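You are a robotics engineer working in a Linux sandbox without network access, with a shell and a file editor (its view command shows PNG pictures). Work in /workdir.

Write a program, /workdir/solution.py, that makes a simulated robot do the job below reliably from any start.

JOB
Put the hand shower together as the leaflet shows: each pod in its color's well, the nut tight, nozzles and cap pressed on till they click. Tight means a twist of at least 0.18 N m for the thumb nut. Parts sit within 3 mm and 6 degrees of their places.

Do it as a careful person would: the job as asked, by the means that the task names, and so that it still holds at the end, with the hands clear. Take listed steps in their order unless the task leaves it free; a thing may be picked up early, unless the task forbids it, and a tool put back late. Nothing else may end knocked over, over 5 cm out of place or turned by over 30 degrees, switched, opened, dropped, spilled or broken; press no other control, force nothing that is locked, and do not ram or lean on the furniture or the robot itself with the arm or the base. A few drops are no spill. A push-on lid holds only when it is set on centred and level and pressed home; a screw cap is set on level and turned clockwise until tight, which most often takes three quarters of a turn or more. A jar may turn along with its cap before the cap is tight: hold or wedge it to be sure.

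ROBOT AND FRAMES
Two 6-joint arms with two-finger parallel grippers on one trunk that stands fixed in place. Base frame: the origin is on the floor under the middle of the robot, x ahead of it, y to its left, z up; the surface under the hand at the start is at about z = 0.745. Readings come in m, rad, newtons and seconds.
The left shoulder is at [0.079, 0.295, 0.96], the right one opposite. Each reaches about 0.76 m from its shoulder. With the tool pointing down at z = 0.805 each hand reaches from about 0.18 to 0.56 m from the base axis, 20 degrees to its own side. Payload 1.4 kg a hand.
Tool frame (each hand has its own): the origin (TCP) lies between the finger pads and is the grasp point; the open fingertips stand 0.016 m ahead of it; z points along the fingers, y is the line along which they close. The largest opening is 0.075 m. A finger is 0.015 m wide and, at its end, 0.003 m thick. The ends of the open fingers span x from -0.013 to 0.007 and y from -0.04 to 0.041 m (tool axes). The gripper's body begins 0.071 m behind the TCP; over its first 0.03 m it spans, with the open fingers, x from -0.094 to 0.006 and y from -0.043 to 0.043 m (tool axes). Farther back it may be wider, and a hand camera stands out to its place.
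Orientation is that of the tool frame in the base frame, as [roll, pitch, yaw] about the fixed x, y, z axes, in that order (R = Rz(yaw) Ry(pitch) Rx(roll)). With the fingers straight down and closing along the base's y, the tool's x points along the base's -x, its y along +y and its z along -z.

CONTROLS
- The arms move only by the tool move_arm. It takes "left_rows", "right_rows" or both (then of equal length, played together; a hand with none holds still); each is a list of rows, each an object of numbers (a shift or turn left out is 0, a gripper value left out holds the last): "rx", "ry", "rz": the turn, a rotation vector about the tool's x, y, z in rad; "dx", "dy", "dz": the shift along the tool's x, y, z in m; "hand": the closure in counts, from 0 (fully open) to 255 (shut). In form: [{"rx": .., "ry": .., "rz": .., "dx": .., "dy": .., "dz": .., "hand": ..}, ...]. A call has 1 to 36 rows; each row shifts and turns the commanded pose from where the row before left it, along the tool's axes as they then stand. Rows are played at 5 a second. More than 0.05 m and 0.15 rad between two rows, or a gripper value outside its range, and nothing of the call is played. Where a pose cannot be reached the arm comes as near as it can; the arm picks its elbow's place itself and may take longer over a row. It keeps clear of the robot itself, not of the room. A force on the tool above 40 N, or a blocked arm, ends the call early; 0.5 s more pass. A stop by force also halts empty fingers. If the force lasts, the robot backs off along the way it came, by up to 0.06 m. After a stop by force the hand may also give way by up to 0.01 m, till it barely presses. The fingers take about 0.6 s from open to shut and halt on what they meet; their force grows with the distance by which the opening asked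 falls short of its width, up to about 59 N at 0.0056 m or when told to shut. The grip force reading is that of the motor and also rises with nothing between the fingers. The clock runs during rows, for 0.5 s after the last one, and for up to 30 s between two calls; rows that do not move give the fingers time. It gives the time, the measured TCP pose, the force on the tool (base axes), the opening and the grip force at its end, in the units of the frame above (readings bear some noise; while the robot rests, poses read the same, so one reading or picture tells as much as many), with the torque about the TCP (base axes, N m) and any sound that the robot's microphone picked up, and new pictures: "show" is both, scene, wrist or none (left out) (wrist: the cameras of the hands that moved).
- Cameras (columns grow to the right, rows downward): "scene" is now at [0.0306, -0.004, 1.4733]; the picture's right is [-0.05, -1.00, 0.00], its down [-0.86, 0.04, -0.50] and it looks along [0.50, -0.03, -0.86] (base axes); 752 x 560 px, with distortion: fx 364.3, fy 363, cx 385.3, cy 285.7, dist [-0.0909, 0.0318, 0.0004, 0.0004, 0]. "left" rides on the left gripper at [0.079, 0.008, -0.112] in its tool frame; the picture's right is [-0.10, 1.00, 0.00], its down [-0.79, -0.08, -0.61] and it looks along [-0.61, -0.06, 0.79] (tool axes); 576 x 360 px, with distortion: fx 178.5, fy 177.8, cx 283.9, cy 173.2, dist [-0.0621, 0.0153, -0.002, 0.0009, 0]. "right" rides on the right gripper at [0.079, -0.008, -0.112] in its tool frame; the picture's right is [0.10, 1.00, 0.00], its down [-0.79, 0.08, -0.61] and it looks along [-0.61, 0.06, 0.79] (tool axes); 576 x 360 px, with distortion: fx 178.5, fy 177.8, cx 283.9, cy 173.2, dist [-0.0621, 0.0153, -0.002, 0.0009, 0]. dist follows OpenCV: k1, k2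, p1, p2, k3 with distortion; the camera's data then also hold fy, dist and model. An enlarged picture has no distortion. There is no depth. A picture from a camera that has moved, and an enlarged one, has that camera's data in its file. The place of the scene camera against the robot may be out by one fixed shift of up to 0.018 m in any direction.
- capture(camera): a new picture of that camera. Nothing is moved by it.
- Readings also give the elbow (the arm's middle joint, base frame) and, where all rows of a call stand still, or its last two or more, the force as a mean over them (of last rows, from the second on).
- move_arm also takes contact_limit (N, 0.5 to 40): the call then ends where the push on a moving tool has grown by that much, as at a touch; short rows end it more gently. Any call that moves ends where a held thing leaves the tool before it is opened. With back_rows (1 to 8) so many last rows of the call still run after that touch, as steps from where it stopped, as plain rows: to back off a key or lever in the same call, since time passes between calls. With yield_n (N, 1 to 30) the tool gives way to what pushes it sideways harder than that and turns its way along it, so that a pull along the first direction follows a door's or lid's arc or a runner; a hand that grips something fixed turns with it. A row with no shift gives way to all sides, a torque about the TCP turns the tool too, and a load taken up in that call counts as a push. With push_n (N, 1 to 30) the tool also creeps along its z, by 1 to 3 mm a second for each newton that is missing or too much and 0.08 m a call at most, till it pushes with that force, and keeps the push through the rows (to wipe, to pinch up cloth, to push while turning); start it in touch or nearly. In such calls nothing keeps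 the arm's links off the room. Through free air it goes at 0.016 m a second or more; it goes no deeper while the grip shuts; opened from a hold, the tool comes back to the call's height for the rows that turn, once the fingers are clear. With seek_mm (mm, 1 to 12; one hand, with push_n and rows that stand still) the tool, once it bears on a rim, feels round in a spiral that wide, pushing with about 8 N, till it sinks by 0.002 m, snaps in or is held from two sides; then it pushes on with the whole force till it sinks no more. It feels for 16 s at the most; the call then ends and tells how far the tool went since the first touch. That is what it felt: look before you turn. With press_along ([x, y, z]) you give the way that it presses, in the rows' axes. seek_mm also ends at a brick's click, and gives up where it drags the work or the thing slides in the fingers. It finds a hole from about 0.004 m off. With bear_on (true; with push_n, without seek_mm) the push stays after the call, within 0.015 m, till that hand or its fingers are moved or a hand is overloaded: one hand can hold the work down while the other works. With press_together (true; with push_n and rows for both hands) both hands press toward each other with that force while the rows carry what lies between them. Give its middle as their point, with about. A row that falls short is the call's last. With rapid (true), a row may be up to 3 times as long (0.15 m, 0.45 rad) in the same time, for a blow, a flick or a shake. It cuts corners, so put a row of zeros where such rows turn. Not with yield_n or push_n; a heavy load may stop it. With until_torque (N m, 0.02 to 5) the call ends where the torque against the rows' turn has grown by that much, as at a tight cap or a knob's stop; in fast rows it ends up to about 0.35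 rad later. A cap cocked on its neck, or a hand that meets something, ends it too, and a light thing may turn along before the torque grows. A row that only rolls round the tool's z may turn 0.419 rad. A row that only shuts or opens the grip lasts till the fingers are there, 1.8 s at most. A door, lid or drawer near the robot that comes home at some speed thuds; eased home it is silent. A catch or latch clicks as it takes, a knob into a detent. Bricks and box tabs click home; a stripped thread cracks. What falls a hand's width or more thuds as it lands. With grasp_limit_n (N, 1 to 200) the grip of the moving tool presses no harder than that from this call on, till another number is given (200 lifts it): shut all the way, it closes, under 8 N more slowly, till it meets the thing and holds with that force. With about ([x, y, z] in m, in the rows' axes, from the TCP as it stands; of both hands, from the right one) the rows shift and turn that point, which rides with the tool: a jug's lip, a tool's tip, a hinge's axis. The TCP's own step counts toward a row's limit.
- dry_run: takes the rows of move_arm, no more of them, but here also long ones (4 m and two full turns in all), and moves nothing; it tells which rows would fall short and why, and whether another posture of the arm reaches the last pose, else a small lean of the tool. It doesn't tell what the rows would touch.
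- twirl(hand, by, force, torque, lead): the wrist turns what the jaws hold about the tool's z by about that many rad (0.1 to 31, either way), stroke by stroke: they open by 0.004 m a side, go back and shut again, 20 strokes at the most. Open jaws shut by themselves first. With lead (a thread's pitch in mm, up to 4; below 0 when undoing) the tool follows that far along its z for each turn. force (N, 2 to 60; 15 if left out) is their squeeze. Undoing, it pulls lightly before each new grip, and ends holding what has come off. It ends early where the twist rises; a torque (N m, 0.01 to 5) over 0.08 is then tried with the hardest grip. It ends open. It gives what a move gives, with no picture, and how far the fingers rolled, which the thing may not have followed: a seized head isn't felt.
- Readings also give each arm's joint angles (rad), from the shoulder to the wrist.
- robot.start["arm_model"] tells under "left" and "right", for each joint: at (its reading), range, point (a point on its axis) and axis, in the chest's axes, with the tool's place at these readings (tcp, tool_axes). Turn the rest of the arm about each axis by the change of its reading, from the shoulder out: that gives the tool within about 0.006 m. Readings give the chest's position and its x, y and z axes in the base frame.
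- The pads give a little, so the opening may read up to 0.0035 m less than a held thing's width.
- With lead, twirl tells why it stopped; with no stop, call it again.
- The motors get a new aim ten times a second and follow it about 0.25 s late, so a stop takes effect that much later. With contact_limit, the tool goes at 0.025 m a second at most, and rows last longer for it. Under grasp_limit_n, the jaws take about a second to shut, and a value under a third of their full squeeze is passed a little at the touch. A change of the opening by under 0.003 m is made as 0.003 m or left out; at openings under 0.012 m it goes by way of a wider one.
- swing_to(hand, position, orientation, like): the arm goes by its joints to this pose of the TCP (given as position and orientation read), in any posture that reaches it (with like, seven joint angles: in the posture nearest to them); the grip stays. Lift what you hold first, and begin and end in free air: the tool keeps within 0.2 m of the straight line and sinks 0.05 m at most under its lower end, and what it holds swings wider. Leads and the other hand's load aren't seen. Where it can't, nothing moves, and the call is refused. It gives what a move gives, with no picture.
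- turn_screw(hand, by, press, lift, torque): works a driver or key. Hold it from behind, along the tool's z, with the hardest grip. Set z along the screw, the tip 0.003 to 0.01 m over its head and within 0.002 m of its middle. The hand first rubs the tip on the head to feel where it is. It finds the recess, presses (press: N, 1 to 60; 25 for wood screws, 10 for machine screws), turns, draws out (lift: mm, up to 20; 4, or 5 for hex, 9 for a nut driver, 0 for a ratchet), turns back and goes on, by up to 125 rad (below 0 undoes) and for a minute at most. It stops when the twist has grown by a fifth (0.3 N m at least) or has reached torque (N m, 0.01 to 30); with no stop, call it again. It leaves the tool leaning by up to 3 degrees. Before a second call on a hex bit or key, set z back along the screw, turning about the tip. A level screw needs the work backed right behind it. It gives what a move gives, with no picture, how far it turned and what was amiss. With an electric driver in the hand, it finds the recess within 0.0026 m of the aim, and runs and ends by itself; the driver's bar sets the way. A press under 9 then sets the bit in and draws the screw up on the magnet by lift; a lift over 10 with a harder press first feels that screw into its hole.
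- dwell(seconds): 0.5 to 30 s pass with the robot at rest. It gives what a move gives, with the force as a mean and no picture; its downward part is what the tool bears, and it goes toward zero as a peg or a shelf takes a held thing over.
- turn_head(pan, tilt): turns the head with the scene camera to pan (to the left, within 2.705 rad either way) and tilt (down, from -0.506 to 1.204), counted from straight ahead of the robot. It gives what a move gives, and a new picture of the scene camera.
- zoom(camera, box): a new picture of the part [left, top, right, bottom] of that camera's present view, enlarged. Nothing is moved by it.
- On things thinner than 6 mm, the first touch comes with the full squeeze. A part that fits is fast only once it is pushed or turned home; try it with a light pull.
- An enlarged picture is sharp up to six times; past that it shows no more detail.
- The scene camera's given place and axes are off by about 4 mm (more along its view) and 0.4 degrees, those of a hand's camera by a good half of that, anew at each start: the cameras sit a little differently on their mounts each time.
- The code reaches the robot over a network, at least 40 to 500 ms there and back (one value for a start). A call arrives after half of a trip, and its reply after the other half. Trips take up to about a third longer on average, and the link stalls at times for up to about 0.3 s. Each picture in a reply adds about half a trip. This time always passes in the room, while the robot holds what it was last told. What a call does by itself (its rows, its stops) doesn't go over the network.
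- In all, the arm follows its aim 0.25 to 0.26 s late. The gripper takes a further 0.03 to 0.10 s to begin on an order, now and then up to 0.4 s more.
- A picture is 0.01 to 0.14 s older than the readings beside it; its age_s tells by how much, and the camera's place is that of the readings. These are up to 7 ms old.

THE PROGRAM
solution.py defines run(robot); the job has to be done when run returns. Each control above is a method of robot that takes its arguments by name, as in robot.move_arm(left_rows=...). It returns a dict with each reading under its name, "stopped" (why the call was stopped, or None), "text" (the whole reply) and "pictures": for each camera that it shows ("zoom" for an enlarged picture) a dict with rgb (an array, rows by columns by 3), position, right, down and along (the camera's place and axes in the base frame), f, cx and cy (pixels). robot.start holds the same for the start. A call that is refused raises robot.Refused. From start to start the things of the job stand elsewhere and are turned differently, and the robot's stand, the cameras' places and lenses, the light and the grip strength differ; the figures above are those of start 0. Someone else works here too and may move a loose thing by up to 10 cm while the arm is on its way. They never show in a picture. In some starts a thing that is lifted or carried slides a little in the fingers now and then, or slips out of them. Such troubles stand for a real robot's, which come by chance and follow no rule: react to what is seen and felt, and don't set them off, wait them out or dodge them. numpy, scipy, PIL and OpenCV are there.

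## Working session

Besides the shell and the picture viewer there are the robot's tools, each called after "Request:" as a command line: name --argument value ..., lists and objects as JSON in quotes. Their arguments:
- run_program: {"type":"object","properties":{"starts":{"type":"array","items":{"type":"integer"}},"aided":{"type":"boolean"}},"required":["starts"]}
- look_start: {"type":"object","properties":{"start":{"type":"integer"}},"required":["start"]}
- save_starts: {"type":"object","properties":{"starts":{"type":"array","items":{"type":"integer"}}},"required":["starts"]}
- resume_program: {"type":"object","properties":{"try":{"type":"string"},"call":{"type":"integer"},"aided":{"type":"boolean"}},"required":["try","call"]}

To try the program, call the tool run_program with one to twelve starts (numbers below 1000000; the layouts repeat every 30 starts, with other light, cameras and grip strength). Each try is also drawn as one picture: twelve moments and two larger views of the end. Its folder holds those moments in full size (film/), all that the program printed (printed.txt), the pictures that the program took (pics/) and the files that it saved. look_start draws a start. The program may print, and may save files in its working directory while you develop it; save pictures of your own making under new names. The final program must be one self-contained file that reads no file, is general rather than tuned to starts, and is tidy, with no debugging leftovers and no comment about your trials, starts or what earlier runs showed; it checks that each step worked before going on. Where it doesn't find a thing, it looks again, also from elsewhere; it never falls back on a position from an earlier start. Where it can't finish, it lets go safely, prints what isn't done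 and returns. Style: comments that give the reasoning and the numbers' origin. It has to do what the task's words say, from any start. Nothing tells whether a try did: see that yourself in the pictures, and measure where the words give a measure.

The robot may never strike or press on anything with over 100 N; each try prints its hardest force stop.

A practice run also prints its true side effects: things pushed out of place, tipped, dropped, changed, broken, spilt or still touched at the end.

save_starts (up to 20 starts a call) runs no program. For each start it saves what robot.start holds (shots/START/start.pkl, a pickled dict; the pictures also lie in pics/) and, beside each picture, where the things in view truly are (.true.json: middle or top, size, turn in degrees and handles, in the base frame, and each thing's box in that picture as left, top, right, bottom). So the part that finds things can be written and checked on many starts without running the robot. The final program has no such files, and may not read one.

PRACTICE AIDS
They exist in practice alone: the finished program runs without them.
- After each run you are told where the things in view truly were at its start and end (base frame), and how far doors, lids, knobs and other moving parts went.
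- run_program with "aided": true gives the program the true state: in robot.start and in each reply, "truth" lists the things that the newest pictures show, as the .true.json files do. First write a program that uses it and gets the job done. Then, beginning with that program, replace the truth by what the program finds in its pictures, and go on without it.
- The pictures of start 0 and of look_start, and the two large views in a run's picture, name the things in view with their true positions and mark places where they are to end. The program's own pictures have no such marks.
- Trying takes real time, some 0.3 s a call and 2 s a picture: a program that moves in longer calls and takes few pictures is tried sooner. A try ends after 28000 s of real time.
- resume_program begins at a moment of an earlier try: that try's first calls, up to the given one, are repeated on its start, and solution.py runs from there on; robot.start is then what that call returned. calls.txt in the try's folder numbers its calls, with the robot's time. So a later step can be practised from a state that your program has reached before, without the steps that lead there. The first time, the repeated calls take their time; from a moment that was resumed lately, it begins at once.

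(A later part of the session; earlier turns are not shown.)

```bash
cd /workdir && cat parts/30_vision.py parts/35_overview.py
```

```text
# ---------------------------------------------------------------- fitting shapes to pictures

@dataclass
class Match:
    """Result of a fit: the unknowns, their covariance, and the share of edges that were found."""
    x: np.ndarray
    cov: np.ndarray
    quality: float
    pose: np.ndarray     # of the shape, in the camera's frame


class Lens:
    """A camera's place (as given) and its projection."""

    def __init__(self, data):
        axes = np.c_[data['right'], data['down'], data['along']]
        self.pose = frame(data['position'], Rotation.from_matrix(axes).as_matrix())
        self.focal = np.array([data['f'], data.get('fy', data['f'])])
        self.centre = np.array([data['cx'], data['cy']])
        self.bend = np.array(data.get('dist', np.zeros(5)))[:2]
        self.size = np.array(data['rgb'].shape[1::-1])

    def project(self, points):
        """Pixels of points given in the camera's frame."""
        flat = points[..., :2] / np.maximum(points[..., 2:], 0.01)
        spread = np.minimum((flat * flat).sum(-1, keepdims=True), 4)
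        return self.centre + flat * self.focal * (1 + spread * (self.bend[0] + self.bend[1] * spread))

    def inside(self, pixels, border=3):
        return ((pixels > border) & (pixels < self.size - 1 - border)).all(-1)

    def box(self, points):
        """Zoom box round points (camera frame): the picture's shape, six times at the most."""
        pixels = self.project(points)
        low, high = pixels.min(0), pixels.max(0)
        size = self.size * np.clip(((high - low) / self.size).max(), 1 / 6, 0.98)
        corner = np.clip((low + high - size) / 2, 0, self.size - size)
        return [float(value) for value in (*corner, *(corner + size))]


class Picture(Lens):
    """A picture with its edge maps."""

    def __init__(self, data):
        super().__init__(data)
        self.rgb = np.asarray(data['rgb'], np.float32)
        smooth = cv2.GaussianBlur(self.rgb, (0, 0), 1.0)
        self.slopes = [cv2.Sobel(smooth, cv2.CV_32F, 1 - axis, axis, scale=1 / 8) for axis in (0, 1)]
        xx, yy, xy = ((self.slopes[a] * self.slopes[b]).sum(2) for a, b in ((0, 0), (1, 1), (0, 1)))
        # Most pixels show flat surfaces, so the typical slope measures the grain.
        self.faint = max(1.5, 2.2 * float(np.sqrt(np.percentile(xx + yy, 40))))
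        # Edge direction as a doubled angle; its length saturates at 1 for clear edges.
        self.grain = np.dstack([xx - yy, 2 * xy]) / (xx + yy + (1.5 * self.faint) ** 2)[..., None]

    @staticmethod
    def sample(image, pixels):
        pixels = pixels.astype(np.float32).reshape(len(pixels), -1, 2)
        return cv2.remap(image, pixels[..., 0], pixels[..., 1], cv2.INTER_LINEAR,
                         borderMode=cv2.BORDER_REPLICATE)

    def circles(self, pose, radii, height):
        """Pixels on level circles (mm) round a pose given in the camera's frame."""
        points = [(*radius * ray(angle), height) for radius in radii for angle in ROUND]
        return self.project(apply(pose, np.array(points) * MM))

    def tint(self, pixels):
        """The typical colour at some pixels."""
        return np.median(self.sample(self.rgb, pixels)[:, 0], axis=0) + 5

    def busyness(self, pose, height):
        """The share of the spokes on a small part's end (mm) that cross a sharp edge."""
        spokes = np.array([[(*radius * ray(angle), height) for radius in np.arange(6.5, 10, 0.2)]
                           for angle in np.arange(72) * 5 * DEG]) * MM
        pixels = self.project(apply(pose, spokes))
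        slopes = np.dstack([self.sample(slope, pixels) for slope in self.slopes])
        shading = np.dstack([self.sample(cv2.GaussianBlur(slope, (0, 0), 4), pixels) for slope in self.slopes])
        sharp = np.linalg.norm(slopes, axis=2) - np.linalg.norm(shading, axis=2)
        return np.mean(sharp.max(1) > 1.2 * self.faint)

    def trace(self, pose, points, directions):
        """Pixels of edge points and the edges' normals in the picture."""
        pixels = self.project(apply(pose, points))
        tangent = self.project(apply(pose, points + 0.1 * MM * directions)) - pixels
        tangent /= np.linalg.norm(tangent, axis=1, keepdims=True) + 1e-12
        return pixels, np.c_[tangent[:, 1], -tangent[:, 0]]

    def shifts(self, pixels, normals, reach, blind, count):
        """The shifts of up to `reach` pixels under which most edges line up, with their scores."""
        doubled = np.c_[normals[:, 0] ** 2 - normals[:, 1] ** 2, 2 * normals[:, 0] * normals[:, 1]]
        cells = np.round(pixels).astype(int)
        low, high = cells.min(0), cells.max(0) + 1
        template = np.zeros((high[1] - low[1], high[0] - low[0], 2), np.float32)
        np.add.at(template, (cells[:, 1] - low[1], cells[:, 0] - low[0]), doubled / len(cells))
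        first, last = np.maximum(low - reach, 0), np.minimum(high + reach, self.size)
        part = np.s_[first[1]:last[1], first[0]:last[0]]
        border = np.c_[first - low + reach, high + reach - last]
        window = np.pad(self.grain[part] * (1 - blind[part][..., None]), (*border[::-1], (0, 0)))
        score = cv2.GaussianBlur(cv2.matchTemplate(window, template, cv2.TM_CCORR), (0, 0), 1.0)
        rows, columns = np.nonzero(score >= cv2.dilate(score, np.ones((7, 7))))
        best = np.argsort(-score[rows, columns])[:count]
        return [(score[rows[i], columns[i]], np.array([columns[i], rows[i]]) - reach) for i in best]

    def nearest_edges(self, pixels, normals, reach):
        """Offset along each normal to the likeliest edge within `reach`, and its clearness (0..1)."""
        steps = np.arange(-reach - 0.5, reach + 0.6, 0.5)
        line = pixels[:, None] + steps[:, None] * normals[:, None]
        across, down = (self.sample(slope, line) for slope in self.slopes)
        nx, ny = normals[:, 0, None, None], normals[:, 1, None, None]
        slope = np.linalg.norm(across * nx + down * ny, axis=2)
        askew = np.linalg.norm(across * ny - down * nx, axis=2)
        clear = slope ** 2 / (slope ** 2 + 3 * askew ** 2 + self.faint ** 2)
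        peak = (slope[:, 1:-1] >= slope[:, :-2]) & (slope[:, 1:-1] > slope[:, 2:])
        merit = peak * (clear * slope ** 0.25 * np.exp(-(steps / reach) ** 2))[:, 1:-1]
        row, best = np.arange(len(pixels)), merit.argmax(1) + 1
        before, top, after = slope[row, best - 1], slope[row, best], slope[row, best + 1]
        between = 0.25 * (before - after) / np.minimum(before - 2 * top + after, -1e-6)
        return steps[best] + between.clip(-0.5, 0.5), clear[row, best] * (merit.max(1) > 0)

    def fit(self, shape, pose_of, cov, hidden=None, blind=None, starts=3, hops=()):
        """Fit a shape to the picture.

        pose_of(x) is the shape's pose in the camera's frame for the unknowns x, which are
        expected near 0 with covariance `cov`. hidden(pose, points) tells which edge points other
        things cover; `blind` marks pixels whose edges belong to other things. The fit is begun
        from the best `starts` places of a coarse search, and again at `hops` from its result.
        """
        prior = np.linalg.inv(cov)
        sigma = np.sqrt(np.diag(cov))
        blind = np.zeros(self.size[::-1], np.float32) if blind is None else blind

        def edges(x, border=3):
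            pose = pose_of(x)
            points, directions = shape.edges(inverse(pose)[:3, 3])
            pixels, normals = self.trace(pose, points, directions)
            keep = self.inside(pixels, border)
            if hidden is not None:
                keep &= ~hidden(pose, points)
            return points[keep], pixels[keep], normals[keep]

        def motion(x, points):
            """How the pixels move with each unknown: points x 2 x unknowns."""
            here = self.project(apply(pose_of(x), points))
            return np.dstack([self.project(apply(pose_of(x + step), points)) - here
                              for step in np.diag(sigma * 0.01)]) / (sigma * 0.01)

        def refine(x):
            for reach in (5, 3.5, 2.5, 2):
                points, pixels, normals = edges(x)
                if len(points) < 12:
                    return Match(x, cov, 0.0, pose_of(x))
                offset, clear = self.nearest_edges(pixels, normals, reach)
                usable = self.sample(blind, pixels + offset[:, None] * normals)[:, 0] < 0.5
                rates = np.einsum('pk,pku->pu', normals, motion(x, points))
                step = np.zeros(len(x))
                for _ in range(4):
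                    miss = offset - rates @ step
                    # Neighbouring edge points err alike, so each counts as if good to 1.3 px only.
                    weight = usable * clear / (1 + (miss / (0.35 * reach)) ** 2) ** 2 / 1.3 ** 2
                    normal = prior + (rates.T * weight) @ rates
                    step = np.linalg.solve(normal, (rates.T * weight) @ offset - prior @ x)
                x = x + step
            found = (usable * clear * np.exp(-(miss / 1.2) ** 2)).sum()
            return Match(x, np.linalg.inv(normal), found / max(usable.sum(), 12), pose_of(x))

        def merit(match):
            return match.quality - 0.003 * match.x @ prior @ match.x

        zero = np.zeros(len(cov))
        points, pixels, normals = edges(zero)
        if len(points) < 12:
            return Match(zero, cov, 0.0, pose_of(zero))
        # Coarse search: over shifts in the picture, at several distances from the camera.
        middle = points.mean(0, keepdims=True)
        moves = motion(zero, middle)[0]
        depth = np.array([norm(apply(pose_of(step), middle)) - norm(apply(pose_of(zero), middle))
                          for step in np.diag(sigma * 0.01)]) / (sigma * 0.01)
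        view = np.vstack([moves, depth])
        spread = view @ cov @ view.T
        gain = cov @ view.T @ np.linalg.inv(spread)
        reach = int(np.clip(3.5 * np.sqrt(np.linalg.eigvalsh(spread[:2, :2]).max()), 4, 130))
        depth_step = 3.0 * norm(apply(pose_of(zero), middle)) / np.ptp(pixels, axis=0).max() * 1.5
        layers = int(min(12, round(2.5 * np.sqrt(spread[2, 2]) / depth_step)))
        guesses = []
        for distance in depth_step * np.arange(-layers, layers + 1):
            _, pixels, normals = edges(gain @ (0, 0, distance))
            if len(pixels) >= 12:
                for score, shift in self.shifts(pixels, normals, reach, blind, starts):
                    guess = gain @ (*shift, distance)
                    guesses.append((score - 0.004 * guess @ prior @ guess, guess))
        guesses.sort(key=lambda item: -item[0])
        best = max((refine(guess) for _, guess in guesses[:starts]), key=merit)
        return max([best] + [refine(best.x + hop) for hop in hops], key=merit)


# ---------------------------------------------------------------- finding things on the table

def disc(radius):
    return cv2.getStructuringElement(cv2.MORPH_ELLIPSE, (2 * radius + 1,) * 2)


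class Overview(Picture):
    """Pictures taken from one place, redrawn as if the camera looked straight down.

    A pixel is a millimetre of the table, and level circles are round wherever they lie.
    """
    NEAR_RIGHT, FAR_LEFT = np.array([0.15, -0.7]), np.array([0.95, 0.7])     # beyond all reach
    PLACES = FAR_LEFT - np.dstack(np.mgrid[:800, :1400]) * MM                # that the pixels show

    def __init__(self, shots, correction=np.eye(4), bare=None):
        lenses = [Lens(shot) for shot in shots]
        self.eye = (correction @ lenses[0].pose)[:3, 3]
        ground = np.insert(self.PLACES, 2, TABLE, axis=2)
        rgb = cover = 0
        for shot, lens in zip(shots, lenses):
            pixels = lens.project(apply(inverse(correction @ lens.pose), ground)).astype(np.float32)
            weight = np.minimum(pixels, lens.size - 1 - pixels).min(2, keepdims=True).clip(0, 10)
            rgb += weight * cv2.remap(shot['rgb'], pixels, None, cv2.INTER_LINEAR)
            cover += weight
        cy, cx = (self.FAR_LEFT - self.eye[:2]) / MM
        super().__init__(dict(rgb=rgb / np.maximum(cover, 1e-6), position=self.eye, cx=cx, cy=cy,
                              right=(0, -1, 0), down=(-1, 0, 0), along=(0, 0, -1),
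                              f=(self.eye[2] - TABLE) / MM))
        self.bare = self.bare_table() if bare is None else bare

    def bare_table(self):
        """A mask of the smooth patches in front of the robot."""
        # Soft shadows and grain stay under 2 % from pixel to pixel.
        sharp, soft = (cv2.GaussianBlur(self.rgb, (0, 0), blur) + 20 for blur in (1.2, 3))
        rough = (np.abs(sharp / soft - 1).max(2) > 0.02).astype(np.uint8)
        count, patch = cv2.connectedComponents(1 - cv2.dilate(rough, disc(3)))
        ahead = (np.abs(self.PLACES - (0.48, 0)) < (0.1, 0.3)).all(2)
        table = np.bincount(patch[ahead], minlength=count) > 3000
        table[0] = False
        return table[patch].astype(np.uint8)

    def rounds(self, shape, count):
        """The places where a shape's widest circles are likeliest to lie."""
        score = 0
        for _, _, radius, height in shape.circles[shape.circles[:, 2] > 0.9 * shape.rim()[0]]:
            # What is above the table seems larger, and farther from the spot under the camera.
            scale = 1 / (1 - height * MM / (self.eye[2] - TABLE))
            x, y = np.meshgrid(*[np.arange(-int(scale * radius) - 4, int(scale * radius) + 5)] * 2)
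            band = np.exp(-((np.hypot(x, y) - scale * radius) / (1 + radius / 50)) ** 2)
            doubled = ray(2 * np.arctan2(y, x)) * band / band.sum()
            seen = sum(cv2.filter2D(self.grain[..., i], -1, doubled[i]) for i in (0, 1))
            score += cv2.warpAffine(seen, np.c_[np.eye(2) / scale, self.centre * (1 - 1 / scale)],
                                    tuple(self.size))
        rows, columns = np.nonzero((score >= cv2.dilate(score, np.ones((13, 13)))) & (score > 0.15))
        best = np.argsort(-score[rows, columns])[:count]
        return self.PLACES[rows[best], columns[best]]

    def best_yaw(self, part):
        """The yaw at which most of the picture's edges run along a part's."""
        edges = part.shape.edges(UP)
        solids = part.shape.tubes[:, [0, 1, 5]] * MM

        def agreement(yaw):
            pose = inverse(self.pose) @ standing(part.xy, yaw)
            # The body's wells look alike in three yaws, but its handle cannot lie on bare table.
            covered = self.sample(self.bare, self.project(apply(pose, solids))) == 0
            return self.nearest_edges(*self.trace(pose, *edges), 2)[1].sum() * covered.mean()

        return max(np.arange(360 // part.kind.symmetry) * DEG, key=agreement)

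    def plausible(self, part):
        """Whether a part has bare table beside it, and its kind's colour against that."""
        pose, (radius, height) = inverse(self.pose) @ standing(part.xy), part.kind.shape.rim()
        beside = self.circles(pose, radius + np.array([14, 20, 26]), height / 2)
        bare = self.sample(self.bare, beside)[:, 0] > 0
        if bare.mean() < 0.15:
            return False
        if part.kind.colour is CHROME:
            return True
        table = self.tint(beside[bare])
        seen = self.tint(self.circles(pose, (radius / 2, radius - 3, radius - 1.5), height)) / table
        due = np.array(part.kind.colour)
        vivid = norm(due / due.mean() - 1)
        # Glare pales a colour by up to a half. Brightness varies more; it only tells black from
        # white, and on a table that is bright itself, white is hardly brighter.
        return (norm(seen / seen.mean() - due / due.mean()) < 0.15 + 0.5 * vivid
                and (vivid > 0.1 or (seen.mean() < 0.8 if due.mean() < 1 else seen.mean() > 0.97)))

    def rate(self, part, doubt):
        """Fit a part: corrects its place, and gives the share of its edges that are found."""
        def pose_of(x):
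            # The camera's height is not exact either: things seem nearer or farther than they are.
            farther = x[3] * (np.r_[part.xy, TABLE] - self.eye)
            return inverse(self.pose) @ shifted(part.corrected(x), farther)

        match = self.fit(part.shape, pose_of, np.diag([doubt, doubt, 4 * DEG, 0.012]) ** 2, starts=1)
        part.xy, part.yaw = part.xy + match.x[:2], part.yaw + match.x[2]
        return match.quality * self.plausible(part)

    def candidates(self, kind, shape):
        """Places at which the picture has a kind's round outline and colour, as upright parts."""
        for xy in self.rounds(shape, 8 if kind.radius > 20 else 40):
            part = Part(kind, xy, shape=shape)
            if self.plausible(part):
                if kind.symmetry:
                    part.yaw = self.best_yaw(part)
                yield part

    def find(self, kinds, body_shape, vacant):
        """The body and parts of these kinds; of two that claim one place the better fit wins.

        A doubtful fit counts less at the `vacant` places, where a closer look has found nothing.
        """
        wanted, found = [SHOWER, *kinds], []

        def is_new(part):
            return part.kind in wanted and all(norm(part.xy - other.xy) / MM > other.kind.radius + 4
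                                               for other in found)

        def accept(claims, least):
            # Large parts go first, because small circles are found on them too.
            for quality, part in sorted(claims, key=lambda claim: (claim[1].kind.radius < 20, -claim[0])):
                if quality > least and is_new(part):
                    wanted.remove(part.kind)
                    found.append(part)

        candidates = [part for kind in dict.fromkeys(wanted)
                      for part in self.candidates(kind, body_shape if kind is SHOWER else kind.shape)]
        claims = [(self.rate(part, 1.5 * MM), part) for part in candidates]
        accept([claim for claim in claims if not claim[1].kind.rests], 0.36)
        accept(claims, 0.55)
        # What is still missing may have fallen over.
        accept([(self.rate(stance, 3 * MM) - 0.08 * sum(norm(part.xy - xy) < 0.02 for xy in vacant), stance)
                for part in candidates if is_new(part) for stance in part.stances()], 0.36)
        return found

    def ground(self, parts):
        """A map of the distance to the table's edge, and tubes for the unknown things on it."""
        bare = cv2.dilate(self.bare, disc(6))
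        top = cv2.fillConvexPoly(np.zeros_like(bare), cv2.convexHull(cv2.findNonZero(bare)), 1)
        unknown = top * (1 - bare)
        for part in parts:
            for x, y, _, radius, height in part.tubes():
                skin = [(*(x, y) + (radius + 12 * MM) * ray(angle), z)
                        for angle in np.arange(12) * np.pi / 6 for z in (TABLE, height)]
                outline = self.project(apply(inverse(self.pose), skin)).astype(np.int32)
                cv2.fillConvexPoly(unknown, cv2.convexHull(outline), 0)
        depth = cv2.distanceTransform(cv2.morphologyEx(unknown, cv2.MORPH_OPEN, disc(8)), cv2.DIST_L2, 5)
        # Their heights are not seen. They are taken to rise as steeply as the leaflet, to its height.
        cells = np.s_[::16, ::16]
        inside = depth[cells] > 3
        tops = TABLE + np.minimum(0.04 + 2.5 * depth[cells][inside] * MM, 0.27)
        others = np.c_[self.PLACES[cells][inside], np.tile((0, 10 * MM), (len(tops), 1)), tops]
        return cv2.distanceTransform(top, cv2.DIST_L2, 5) * MM, others

    def well_colours(self, body):
        """The kind of pod that belongs in each of the body's wells."""
        poses = [inverse(self.pose) @ body.pose @ frame((*well * MM, 0)) for well in WELLS]
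        seen = np.log([self.tint(self.circles(pose, (15.8, 16.4), WELL_TOP)) for pose in poses])
        return min(itertools.permutations(PODS),
                   key=lambda pods: np.var(seen - np.log([pod.colour for pod in pods]), axis=0).sum())
```

```bash
cd /workdir && cat parts/40_arm.py parts/50_hand.py parts/60_table.py
```

```text
# ---------------------------------------------------------------- the arms

class Chain:
    """Kinematics of one arm, for many poses at once."""
    JOINTS = [0, 1, 3, 4, 5, 6]   # the third of the seven readings is no joint

    def __init__(self, start, side):
        model = start['arm_model'][side]
        chest = frame(start['chest position'], np.transpose(start['chest axes']))
        self.at, self.limits, point, axis = (np.array(model[key], float)[self.JOINTS]
                                             for key in ('at', 'range', 'point', 'axis'))
        # The elbow is straight at 0.24 rad; near there a millimetre swings the joints wildly.
        self.limits[2, 0] = 0.45
        self.point = apply(chest, point)
        self.axis = axis @ chest[:3, :3].T / np.linalg.norm(axis, axis=1, keepdims=True)
        axes = Rotation.from_matrix(np.transpose(model['tool_axes'])).as_matrix()
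        self.tool = chest @ frame(model['tcp'], axes)
        self.hub = self.point[0, :2]

    def forward(self, q):
        """Tool poses (n x 4 x 4) and Jacobians (n x 6 x 6) for joint angles (n x 6)."""
        q = np.atleast_2d(q)
        steps = np.tile(np.eye(4), (len(q), 6, 1, 1))
        turns = turn(((q - self.at)[..., None] * self.axis).reshape(-1, 3)).reshape(-1, 6, 3, 3)
        steps[..., :3, :3] = turns
        steps[..., :3, 3] = self.point - np.einsum('njab,jb->nja', turns, self.point)
        for joint in range(1, 6):
            steps[:, joint] = steps[:, joint - 1] @ steps[:, joint]
        axes = np.einsum('njab,jb->nja', steps[..., :3, :3], self.axis)
        points = np.einsum('njab,jb->nja', steps[..., :3, :3], self.point) + steps[..., :3, 3]
        poses = steps[:, 5] @ self.tool
        moves = np.cross(axes, poses[:, None, :3, 3] - points)
        return poses, np.concatenate([moves, axes], 2).transpose(0, 2, 1)

    def solve(self, poses):
        """Joint angles for poses, and the room (rad) to a limit; below 0, how far each falls short."""
        poses = np.reshape(poses, (-1, 4, 4))
        # Begin from the start's posture, elbow up and hand down, swung round toward the pose.
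        q = np.tile(self.at, (len(poses), 1))
        out = poses[:, :2, 3] - self.hub
        swing = np.arctan2(out[:, 1], out[:, 0]) - bearing(self.point[3, :2] - self.hub)
        q[:, 0] += wrap(swing) * self.axis[0, 2]
        q[:, 5] = 0
        for steps_left in range(25, -1, -1):
            now, jacobians = self.forward(q)
            miss = np.c_[poses[:, :3, 3] - now[:, :3, 3],
                         turn_vector(poses[:, :3, :3] @ now[:, :3, :3].transpose(0, 2, 1))]
            if np.abs(miss).max() < 1e-6 or not steps_left:
                break
            across = jacobians.transpose(0, 2, 1)
            step = np.linalg.solve(across @ jacobians + 1e-5 * np.eye(6), across @ miss[..., None])
            step = step[..., 0] / np.maximum(1, np.abs(step).max(1) / 0.5)
            q = np.clip(q + step, *self.limits.T)
        room = np.minimum(q - self.limits[:, 0], self.limits[:, 1] - q).min(1)
        short = np.abs(miss).max(1)
        return q, np.where(short < 1e-4, room, -short)


class Arm:
    """Moves one arm exactly, in spite of its soft joints and their friction.

    A joint rests until its aim is more than its `play` ahead of it, and then trails by that much.
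    So every path is sent with each joint's play added in the direction in which it has to turn.
    """
    # Aim minus reading (rad) while a joint turns forward and backward; medians of many moves.
    PLAY = np.array([(5, 22, 8, 13, 11, 12), (-3, -28, -16, -10, -11, -11)]) * 1e-3
    STIFFNESS = np.array([80, 80, 80, 10, 10, 10.0])     # N m / rad; measured by pressing
    SLUGGISH = np.array([0, 0, 0, 0.45, 0.45, 0.45])     # rows by which the soft joints trail the rest

    def __init__(self, robot, side):
        self.robot, self.side = robot, side
        self.chain = Chain(robot.start, side)
        self.clicked = False
        self.read(robot.start)
        self.aim = self.q.copy()

    def listen(self, reply):
        self.clicked |= any(word in str(reply.get('heard')) for word in ('snap', 'click'))
        return reply

    def read(self, reply):
        self.reply = self.listen(reply)
        self.width = reply[self.side + '_width']
        self.force = np.array(reply[self.side + '_force'])
        self.twist = reply[self.side + '_wrist_torque'][2]
        self.pose = frame(reply[self.side + '_position'],
                          Rotation.from_euler('xyz', reply[self.side + '_orientation']).as_matrix())
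        # The pose reads finer than the joint angles do, so it corrects them.
        q = np.array(reply[self.side + '_joint angles'])[Chain.JOINTS]
        (model,), (self.jacobian,) = self.chain.forward(q)
        miss = np.r_[self.pose[:3, 3] - model[:3, 3],
                     turn_vector(self.pose[:3, :3] @ model[:3, :3].T) / 2]
        self.q = q + np.linalg.lstsq(self.jacobian, miss, rcond=1e-3)[0]

    def rates(self, point):
        """How a point that rides with the tool (tool frame) moves with each joint."""
        lever = self.pose[:3, :3] @ point
        return self.jacobian[:3] + np.cross(self.jacobian[3:].T, lever).T

    def send(self, aims, rest=0, hand=None, **options):
        """Play joint aims as rows, one each, and then `rest` rows that stand still."""
        # The robot keeps its aims 0.02 rad or so inside the joints' ranges.
        aims = np.clip(aims, *self.chain.limits.T + ((0.03,), (-0.03,)))
        poses = self.chain.forward(np.vstack([self.aim, aims]))[0]
        rows = []
        for before, after in zip(poses, poses[1:]):
            step = inverse(before) @ after
            shift, spin = step[:3, 3], turn_vector(step[:3, :3])
            pieces = int(max(norm(shift) / 0.049, norm(spin) / 0.148)) + 1
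            for piece in range(pieces):
                along = turn(-spin * piece / pieces) @ shift / pieces
                rows.append(dict(zip(('dx', 'dy', 'dz', 'rx', 'ry', 'rz'),
                                     map(float, (*along, *spin / pieces)))))
        rows += [{} for _ in range(rest)]
        if hand is not None:
            rows[0]['hand'] = hand
        self.aim = aims[-1]
        for first in range(0, len(rows), 36):
            self.read(self.robot.move_arm(**{self.side + '_rows': rows[first:first + 36]}, **options))
            stopped = self.reply['stopped']
            if 'out of reach' in self.reply['text']:
                stopped = stopped or f'the {self.side} arm fell short'
            if stopped:
                self.anchor()
                raise Stopped(stopped)

    def anchor(self):
        """A stop of either arm changes the robot's aims; a swing on the spot makes one known again."""
        self.aim = self.q
        with contextlib.suppress(self.robot.Refused):
            self.read(self.robot.swing_to(
                hand=self.side, position=self.pose[:3, 3].tolist(), like=self.reply[self.side + '_joint angles'],
                orientation=Rotation.from_matrix(self.pose[:3, :3]).as_euler('xyz').tolist()))

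    def leads(self, path):
        """The aims that make the joints follow a path."""
        aims, at, lead = [], self.q, np.clip(self.aim - self.q, *self.PLAY[::-1])
        for q in path:
            turning = np.abs(q - at) > 1e-3
            lead = np.where(turning, np.where(q > at, *self.PLAY), lead)
            at = np.where(turning, q, at)
            aims.append(at + lead)
        speed = np.gradient([self.q, *path, path[-1]], axis=0)[1:-1]
        speed[-1] = 0
        return aims + speed * self.SLUGGISH

    def follow(self, path, settle=True, push=0.0, **options):
        """Follow a path of joint angles, pushing down with `push` (N) if something bears the hand.

        Settling aims at the middle of each joint's play in the end, so that none creeps on.
        """
        aims = self.leads(path) - push * self.chain.forward(path)[1][:, 2] / self.STIFFNESS
        tail = [aims[-1], aims[-1], path[-1] + self.PLAY.mean(0)] if settle else []
        self.send([*aims, *tail], **options)

    def between(self, start, end, pace=1.0):
        """A path straight through the joints' space that starts and ends softly.

        At pace 1 its fastest row is as long as a row may be.
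        """
        first, last = self.chain.forward([start, end])[0]
        length = max(norm(last[:3, 3] - first[:3, 3]) / 0.045,
                     norm(turn_vector(last[:3, :3] @ first[:3, :3].T)) / 0.14)
        count = int(np.pi / 2 * length / pace) + 1
        share = (1 - np.cos(np.arange(1, count + 1) * np.pi / count)) / 2
        return start + share[:, None] * (end - start)

    def reach(self, poses):
        q, room = self.chain.solve(poses)
        if room.min() < -4 * MM:
            raise Trouble(f'the {self.side} arm cannot reach that far')
        return q

    def straight(self, goals, step):
        """A path along straight lines from pose to pose, in rows of about `step`."""
        poses = []
        for start, end in zip([self.pose, *goals], goals):
            shift = end[:3, 3] - start[:3, 3]
            spin = turn_vector(end[:3, :3] @ start[:3, :3].T)
            count = int(max(norm(shift) / step, norm(spin) / 0.1)) + 1
            poses += [nudged(start, np.r_[shift, spin] * row / count) for row in range(1, count + 1)]
        return self.reach(poses)

    def relax(self):
        """Aim at where the joints are, so that the hand pushes on nothing."""
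        self.send([self.q + self.PLAY.mean(0)])


# ---------------------------------------------------------------- a hand and its camera

def backed(poses, rise):
    """Tool poses drawn back along the fingers until they are `rise` higher."""
    along = poses[..., :3, 2]
    return shifted(poses, along * rise / along[..., 2:])


def aim_off(misses):
    """What to add to a command, given by how much each earlier try of it fell short."""
    return np.clip(sum(miss / (count + 1.5) for count, miss in enumerate(misses)), -4 * MM, 4 * MM)


class Hand(Arm):
    """An arm with its gripper and camera.

    The tool truly lies some millimetres and degrees from where it is read, and the scene camera,
    which gives the parts' places, has errors of its own. All of that is kept as the hand's error,
    and is estimated from how standing things look to the hand's camera.
    """
    TIP = np.array([1, 0, 15.5]) * MM    # between the fingertips, in the tool frame
    PADS = frame((1 * MM, 0, 10 * MM))   # where the pads bear on a part
    WIDEST = 75 * MM
    FOUND, SURE = 0.3, 0.42              # shares of a shape's edges that make a fit credible

    def __init__(self, robot, side):
        super().__init__(robot, side)
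        self.lens = Lens(robot.start['pictures'][side])
        self.mount = self.given_mount = inverse(self.pose) @ self.lens.pose
        self.calibrated = False
        self.looked_from, self.looked_under = self.q, self.force
        self.held = None
        self.grip = np.eye(4)            # pose of the held part in the tool frame
        self.forget()

    def forget(self):
        self.error = np.zeros(6)         # shift; turn about the arm's cross and long axes and about z
        self.doubt = np.diag([12 * MM, 12 * MM, 5 * MM, 3 * DEG, 3 * DEG, 3 * DEG]) ** 2

    def truly(self, pose, error):
        out = ray(bearing(pose[:2, 3] - self.chain.hub))
        spin = np.r_[error[3] * np.array([-out[1], out[0]]) + error[4] * out, error[5]]
        # The turn arises in the wrist, 0.2 m up the tool; the shift is that of an upright tool.
        return nudged(pose, np.r_[error[:3] + np.cross(spin, 0.2 * (pose[:3, 2] + UP)), spin])

    @property
    def hub(self):
        return self.chain.hub + self.error[:2]

    @property
    def true(self):
        return self.truly(self.pose, self.error)

    def asked(self, poses):
        """What the readings have to say for the tool to be truly at these poses."""
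        poses = np.reshape(poses, (-1, 4, 4))
        rough = [self.truly(pose, -self.error) for pose in poses]
        return np.array([pose @ inverse(self.truly(pose, self.error)) for pose in rough]) @ poses

    @property
    def carried(self):
        """Pose of the held part."""
        return self.true @ self.grip

    def skin(self, opening):
        """Points over the hand and what it holds, in the tool frame."""
        points = Fingers(opening).skin(self.mount)
        return np.vstack([points, apply(self.grip, self.held.shape.skin())]) if self.held else points

    # -- moving

    def move(self, *goals, step=8 * MM, **options):
        """Go to true poses, one after the other, along straight lines."""
        self.follow(self.straight(self.asked(goals), step), **options)

    def can_reach(self, poses):
        return self.chain.solve(self.asked(poses))[1] > 0.03

    def raised(self, pose, rise):
        """A true pose lifted, and drawn in as far as the shorter reach up there demands."""
        inward = np.r_[ray(bearing(self.hub - pose[:2, 3])), 0]
        poses = [shifted(pose, UP * rise + inward * pull) for pull in np.arange(0, 0.2, 0.01)]
        return poses[np.argmax(self.can_reach(poses))]

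    def lift(self, rise):
        self.move(self.raised(self.true, rise), step=12 * MM)

    def descend(self, above, goal, misses):
        """Come down to a pose, aiming off by the `misses` of earlier tries, and add this one's.

        A short correction would drown in the joints' friction, so each try comes from `above`.
        """
        self.move(above, shifted(goal, aim_off(misses)), step=7 * MM)
        misses.append(goal[:3, 3] - self.true[:3, 3])

    def wrist_turn(self, shift, point, roll=0.0):
        """The turn of the wrist's joints that shifts a point of the tool along the table."""
        rates = self.rates(point)[:2]
        return np.r_[0, 0, 0, np.linalg.solve(rates[:, 3:5], shift - roll * rates[:, 5]), roll]

    def inch(self, shift, point):
        """Shift a point that rides with the tool along the table, to about half a millimetre.

        The big joints stick and then jump by millimetres, so the two wrist joints do it alone.
        A dying shake leaves them in the middle of their play.
        """
        middle = self.q + self.wrist_turn(shift, point) + self.PLAY.mean(0)
        shake = np.linspace(32e-3, 7e-3, 11) * (-1) ** np.arange(11)
        self.send([*middle + np.outer(shake, (0, 0, 0, 1, 1, 0)), middle], rest=1)

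    def drift(self, point):
        """How far a point of the tool moves along the table for each unit that a dip lowers it."""
        rate = self.rates(point)[:, 1]
        return rate[:2] / -rate[2]

    def dip(self, depth, point):
        """Lower a point by the shoulder alone: however it sticks, the point keeps to a known line."""
        aim = self.aim.copy()
        aim[1] = max(aim[1], self.q[1] + self.PLAY[0, 1]) + depth / -self.rates(point)[2, 1]
        self.send(np.linspace(self.aim, aim, 6)[1:], rest=2)

    def stir(self, shift, point, radius, wiggle=0.0):
        """Work a part that rests on a rim toward its hole, which seems to be `shift` away.

        The wrist's aim spirals round that place. Friction lets the part trail the aim as on a
        leash, so it is first drawn to the middle and then swept round it. Meanwhile it is rolled
        to and fro by `wiggle`.
        """
        middle = self.aim + self.wrist_turn(shift, point)
        self.send([middle + self.wrist_turn(radius * (0.5 + row / 40) * ray(row * np.pi / 4), point,
                                            wiggle * np.sin(row * np.pi / 5))
                   for row in range(21)] + [middle], rest=1)

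    def press(self, force):
        """Push straight down with `force` (N): each joint is aimed beyond where it is by its load."""
        bend = self.jacobian[2] * -force / self.STIFFNESS
        half = np.ptp(self.PLAY, axis=0) / 2
        aim = self.q + bend + self.PLAY.mean(0) + half * np.tanh(bend / half)
        self.send(np.linspace(self.aim, aim, 4)[1:], rest=2)

    def open(self, opening):
        counts = int(np.clip(round(255 * (1 - opening / self.WIDEST)), 0, 255))
        self.send([self.aim], hand=counts, grasp_limit_n=200)

    def shut(self):
        # Enough to press a nozzle home by friction, which takes 14 N.
        self.send([self.aim], hand=255, grasp_limit_n=40)

    def spans(self, kind):
        """Whether the opening is that of a kind of part; the pads give by up to 3.5 mm."""
        return abs(self.width / MM - kind.width) < 5

    # -- seeing

    def mistrust(self, aside, up, angle):
        self.doubt = self.doubt + np.diag([aside, aside, up, angle, angle, angle]) ** 2

    def look(self, points):
        """An enlarged picture round some points (base frame)."""
        # The errors change with posture and load, and a little with every move (the gears' backlash).
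        moved = min(1.0, norm((self.q - self.looked_from)[1:5]))
        load = abs(self.force[2] - self.looked_under[2])
        self.mistrust((0.2 + 5 * moved) * MM, (0.3 + 3.5 * moved + 0.4 * load) * MM,
                      (0.05 + 0.7 * moved + 0.04 * load) * DEG)
        self.looked_from, self.looked_under = self.q, self.force
        box = self.lens.box(apply(inverse(self.true @ self.mount), points))
        picture = Picture(self.listen(self.robot.zoom(camera=self.side, box=box))['pictures']['zoom'])
        self.pose = picture.pose @ inverse(self.given_mount)
        return picture

    def calibrate(self):
        """Find how the camera sits on its mount from how it sees the open fingers."""
        self.open(self.WIDEST)
        outline = Fingers(self.width).outline()
        picture = self.look(apply(self.true, outline.lines.reshape(-1, 3) * MM * (1, 1.1, 1)))
        match = picture.fit(outline, lambda x: inverse(nudged(self.mount, x)),
                            np.diag([2.5 * MM] * 3 + [0.25 * DEG] * 3) ** 2)
        if match.quality > self.FOUND:
            self.mount, self.calibrated = nudged(self.mount, match.x), True

    def screens(self, picture, with_held):
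        """What the fingers and the held part hide: as a test for edge points and as a mask."""
        solids = [(Fingers(self.width), np.eye(4))]
        if with_held and self.held:
            solids.append((self.held.shape, self.grip))

        def hidden(pose, points):
            covered = np.zeros(len(points), bool)
            for solid, place in solids:
                from_camera = inverse(place) @ self.mount
                covered |= solid.hides(from_camera[:3, 3], apply(from_camera @ pose, points))
            return covered

        columns, rows = np.meshgrid(*(np.arange(1.5, size, 4) for size in picture.size))
        rays = (np.c_[columns.ravel(), rows.ravel()] - picture.centre) / picture.focal
        mask = hidden(np.eye(4), 0.5 * np.c_[rays, np.ones(len(rays))]).reshape(rows.shape)
        mask = cv2.dilate(mask.astype(np.float32), np.ones((3, 3)))
        return hidden, cv2.resize(mask, tuple(picture.size))

    def match(self, picture, part, screens):
        """Fit a part on the table; the unknowns are its place and yaw, and this hand's errors."""
        cov = np.zeros((9, 9))
        cov[:3, :3] = np.diag([part.doubt, part.doubt, (6 if part.tilt else 3) * DEG]) ** 2
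        cov[3:, 3:] = self.doubt

        def pose_of(x):
            return inverse(self.truly(self.pose, self.error + x[3:]) @ self.mount) @ part.corrected(x)

        # Work on the body can turn it by several degrees, which the coarse search does not cover.
        hops = np.outer((-10, -5, 5, 10), np.eye(9)[2]) * DEG if part.kind.symmetry else ()
        return picture.fit(part.shape, pose_of, cov, *screens, hops=hops)

    def measure(self, picture, part):
        """Correct a part's place and this hand's errors from a picture; tells if it was found."""
        match = self.match(picture, part, self.screens(picture, with_held=True))
        if match.quality < self.FOUND:
            return False
        part.xy, part.yaw, part.doubt = part.xy + match.x[:2], part.yaw + match.x[2], 1.5 * MM
        self.error, self.doubt = self.error + match.x[3:], match.cov[3:, 3:]
        return True

    def recognise(self, picture, part):
        """Find which way up a small part lies; tells whether that is news."""
        kind, screens = part.kind, self.screens(picture, with_held=False)
        match, stance = self.match(picture, part, screens), part
        if match.quality < 0.7:
            rival, other = max(((self.match(picture, other, screens), other) for other in part.stances()),
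                               key=lambda found: found[0].quality)
            if rival.quality > max(self.SURE, match.quality + 0.1):
                match, stance = rival, other
        tilt, yaw = stance.tilt, stance.yaw
        eye = inverse(match.pose)[:3, 3]
        end, height = ('top', kind.shape.rim()[1]) if eye[2] > 0 else ('foot', 0)
        if kind.pattern and match.quality > self.SURE and abs(eye[2] - height * MM) > 0.25 * norm(eye):
            # Three quarters or more on a patterned end; a third at the most on a plain one.
            if (picture.busyness(match.pose, height) > 0.55) != (end == kind.pattern):
                tilt, yaw = 180 - tilt, yaw + np.pi
        news = tilt != part.tilt or tilt % 180 and abs(wrap(yaw - part.yaw)) > 20 * DEG
        part.tilt, part.yaw = tilt, yaw if tilt % 180 else part.yaw
        return bool(news)

    def feel(self, picture, doubt):
        """Fit the held part: corrects how it sits in the fingers. Tells if it was found."""
        screens = self.screens(picture, with_held=False)

        def search(doubt, swivel=0.0):
            # The pads centre the part and square it; it can slide and swivel between them.
            def grip(x):
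                return nudged(self.PADS, x + (0, 0, 0, 0, swivel, 0)) @ inverse(self.PADS) @ self.grip

            cov = np.diag([doubt, 0.3 * doubt, doubt, 3 * doubt, 20 * doubt, 10 * doubt]) ** 2
            match = picture.fit(self.held.shape, lambda x: inverse(self.mount) @ grip(x), cov, *screens)
            return match.quality, grip(match.x)

        quality, grip = search(doubt)
        if quality < self.SURE:
            wide = max((search(4 * MM, swivel * DEG) for swivel in range(-60, 61, 12)),
                       key=lambda found: found[0])
            if wide[0] > max(self.SURE, quality + 0.1):
                quality, grip = wide
        if quality > self.FOUND:
            self.grip = grip
        return quality > self.FOUND

    def inspect(self, picture, body, seat, rest):
        """Fit a part in its seat among the `rest`: its rise and turn there, or None if it is not seen."""
        to_camera = inverse(self.true @ self.mount)
        to_body = inverse(to_camera @ body.pose)
        behind_fingers, blind = self.screens(picture, with_held=False)

        def hidden(pose, points):
            return behind_fingers(pose, points) | rest.hides(to_body[:3, 3], apply(to_body @ pose, points))

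        match = picture.fit(seat.kind.shape,
                            lambda x: to_camera @ nudged(seat.pose(body), np.r_[x[:3], 0, 0, x[3]]),
                            np.diag([0.4 * MM, 0.4 * MM, 3 * MM, 3 * DEG]) ** 2, hidden, blind)
        return match.x[2:] if match.quality > self.FOUND else None


# ---------------------------------------------------------------- what stands on the table

class Table:
    """The parts, the things that are none of our business, and the free room between them."""

    def __init__(self):
        self.body = None
        self.loose = []
        self.others = np.zeros((0, 5))
        self.bare = None         # map of where the head sees bare table
        self.inland = None       # map of the distance to the table's edge
        self.vacant = []         # places at which a hand's camera has missed a part

    def tubes(self, without=()):
        """Everything in the way as upright tubes: x, y, inner and outer radius, top (m)."""
        return np.vstack([self.others] + [part.tubes() for part in (self.body, *self.loose)
                                          if part and part not in without])

    def clearance(self, poses, skin, without=()):
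        """For each tool pose, the least distance between the skin's points and anything standing."""
        tubes = self.tubes(without)
        extent = np.linalg.norm(skin, axis=1).max() + 0.04
        gaps = []
        for pose in np.reshape(poses, (-1, 4, 4)):
            near = tubes[np.linalg.norm(tubes[:, :2] - pose[:2, 3], axis=1) < extent + tubes[:, 3]]
            points = apply(pose, skin)[:, None]
            radius = np.linalg.norm(points[..., :2] - near[:, :2], axis=2)
            aside = np.maximum(radius - near[:, 3], near[:, 2] - radius)
            gaps.append(np.maximum(aside, points[..., 2] - near[:, 4]).min(initial=0.04))
        return np.array(gaps)

    def margin(self, points):
        """How far points (x, y) are from the table's edge."""
        cells = ((Overview.FAR_LEFT - points) / MM).astype(int)
        return self.inland[tuple(cells.clip(0, np.array(self.inland.shape) - 1).T)]
```

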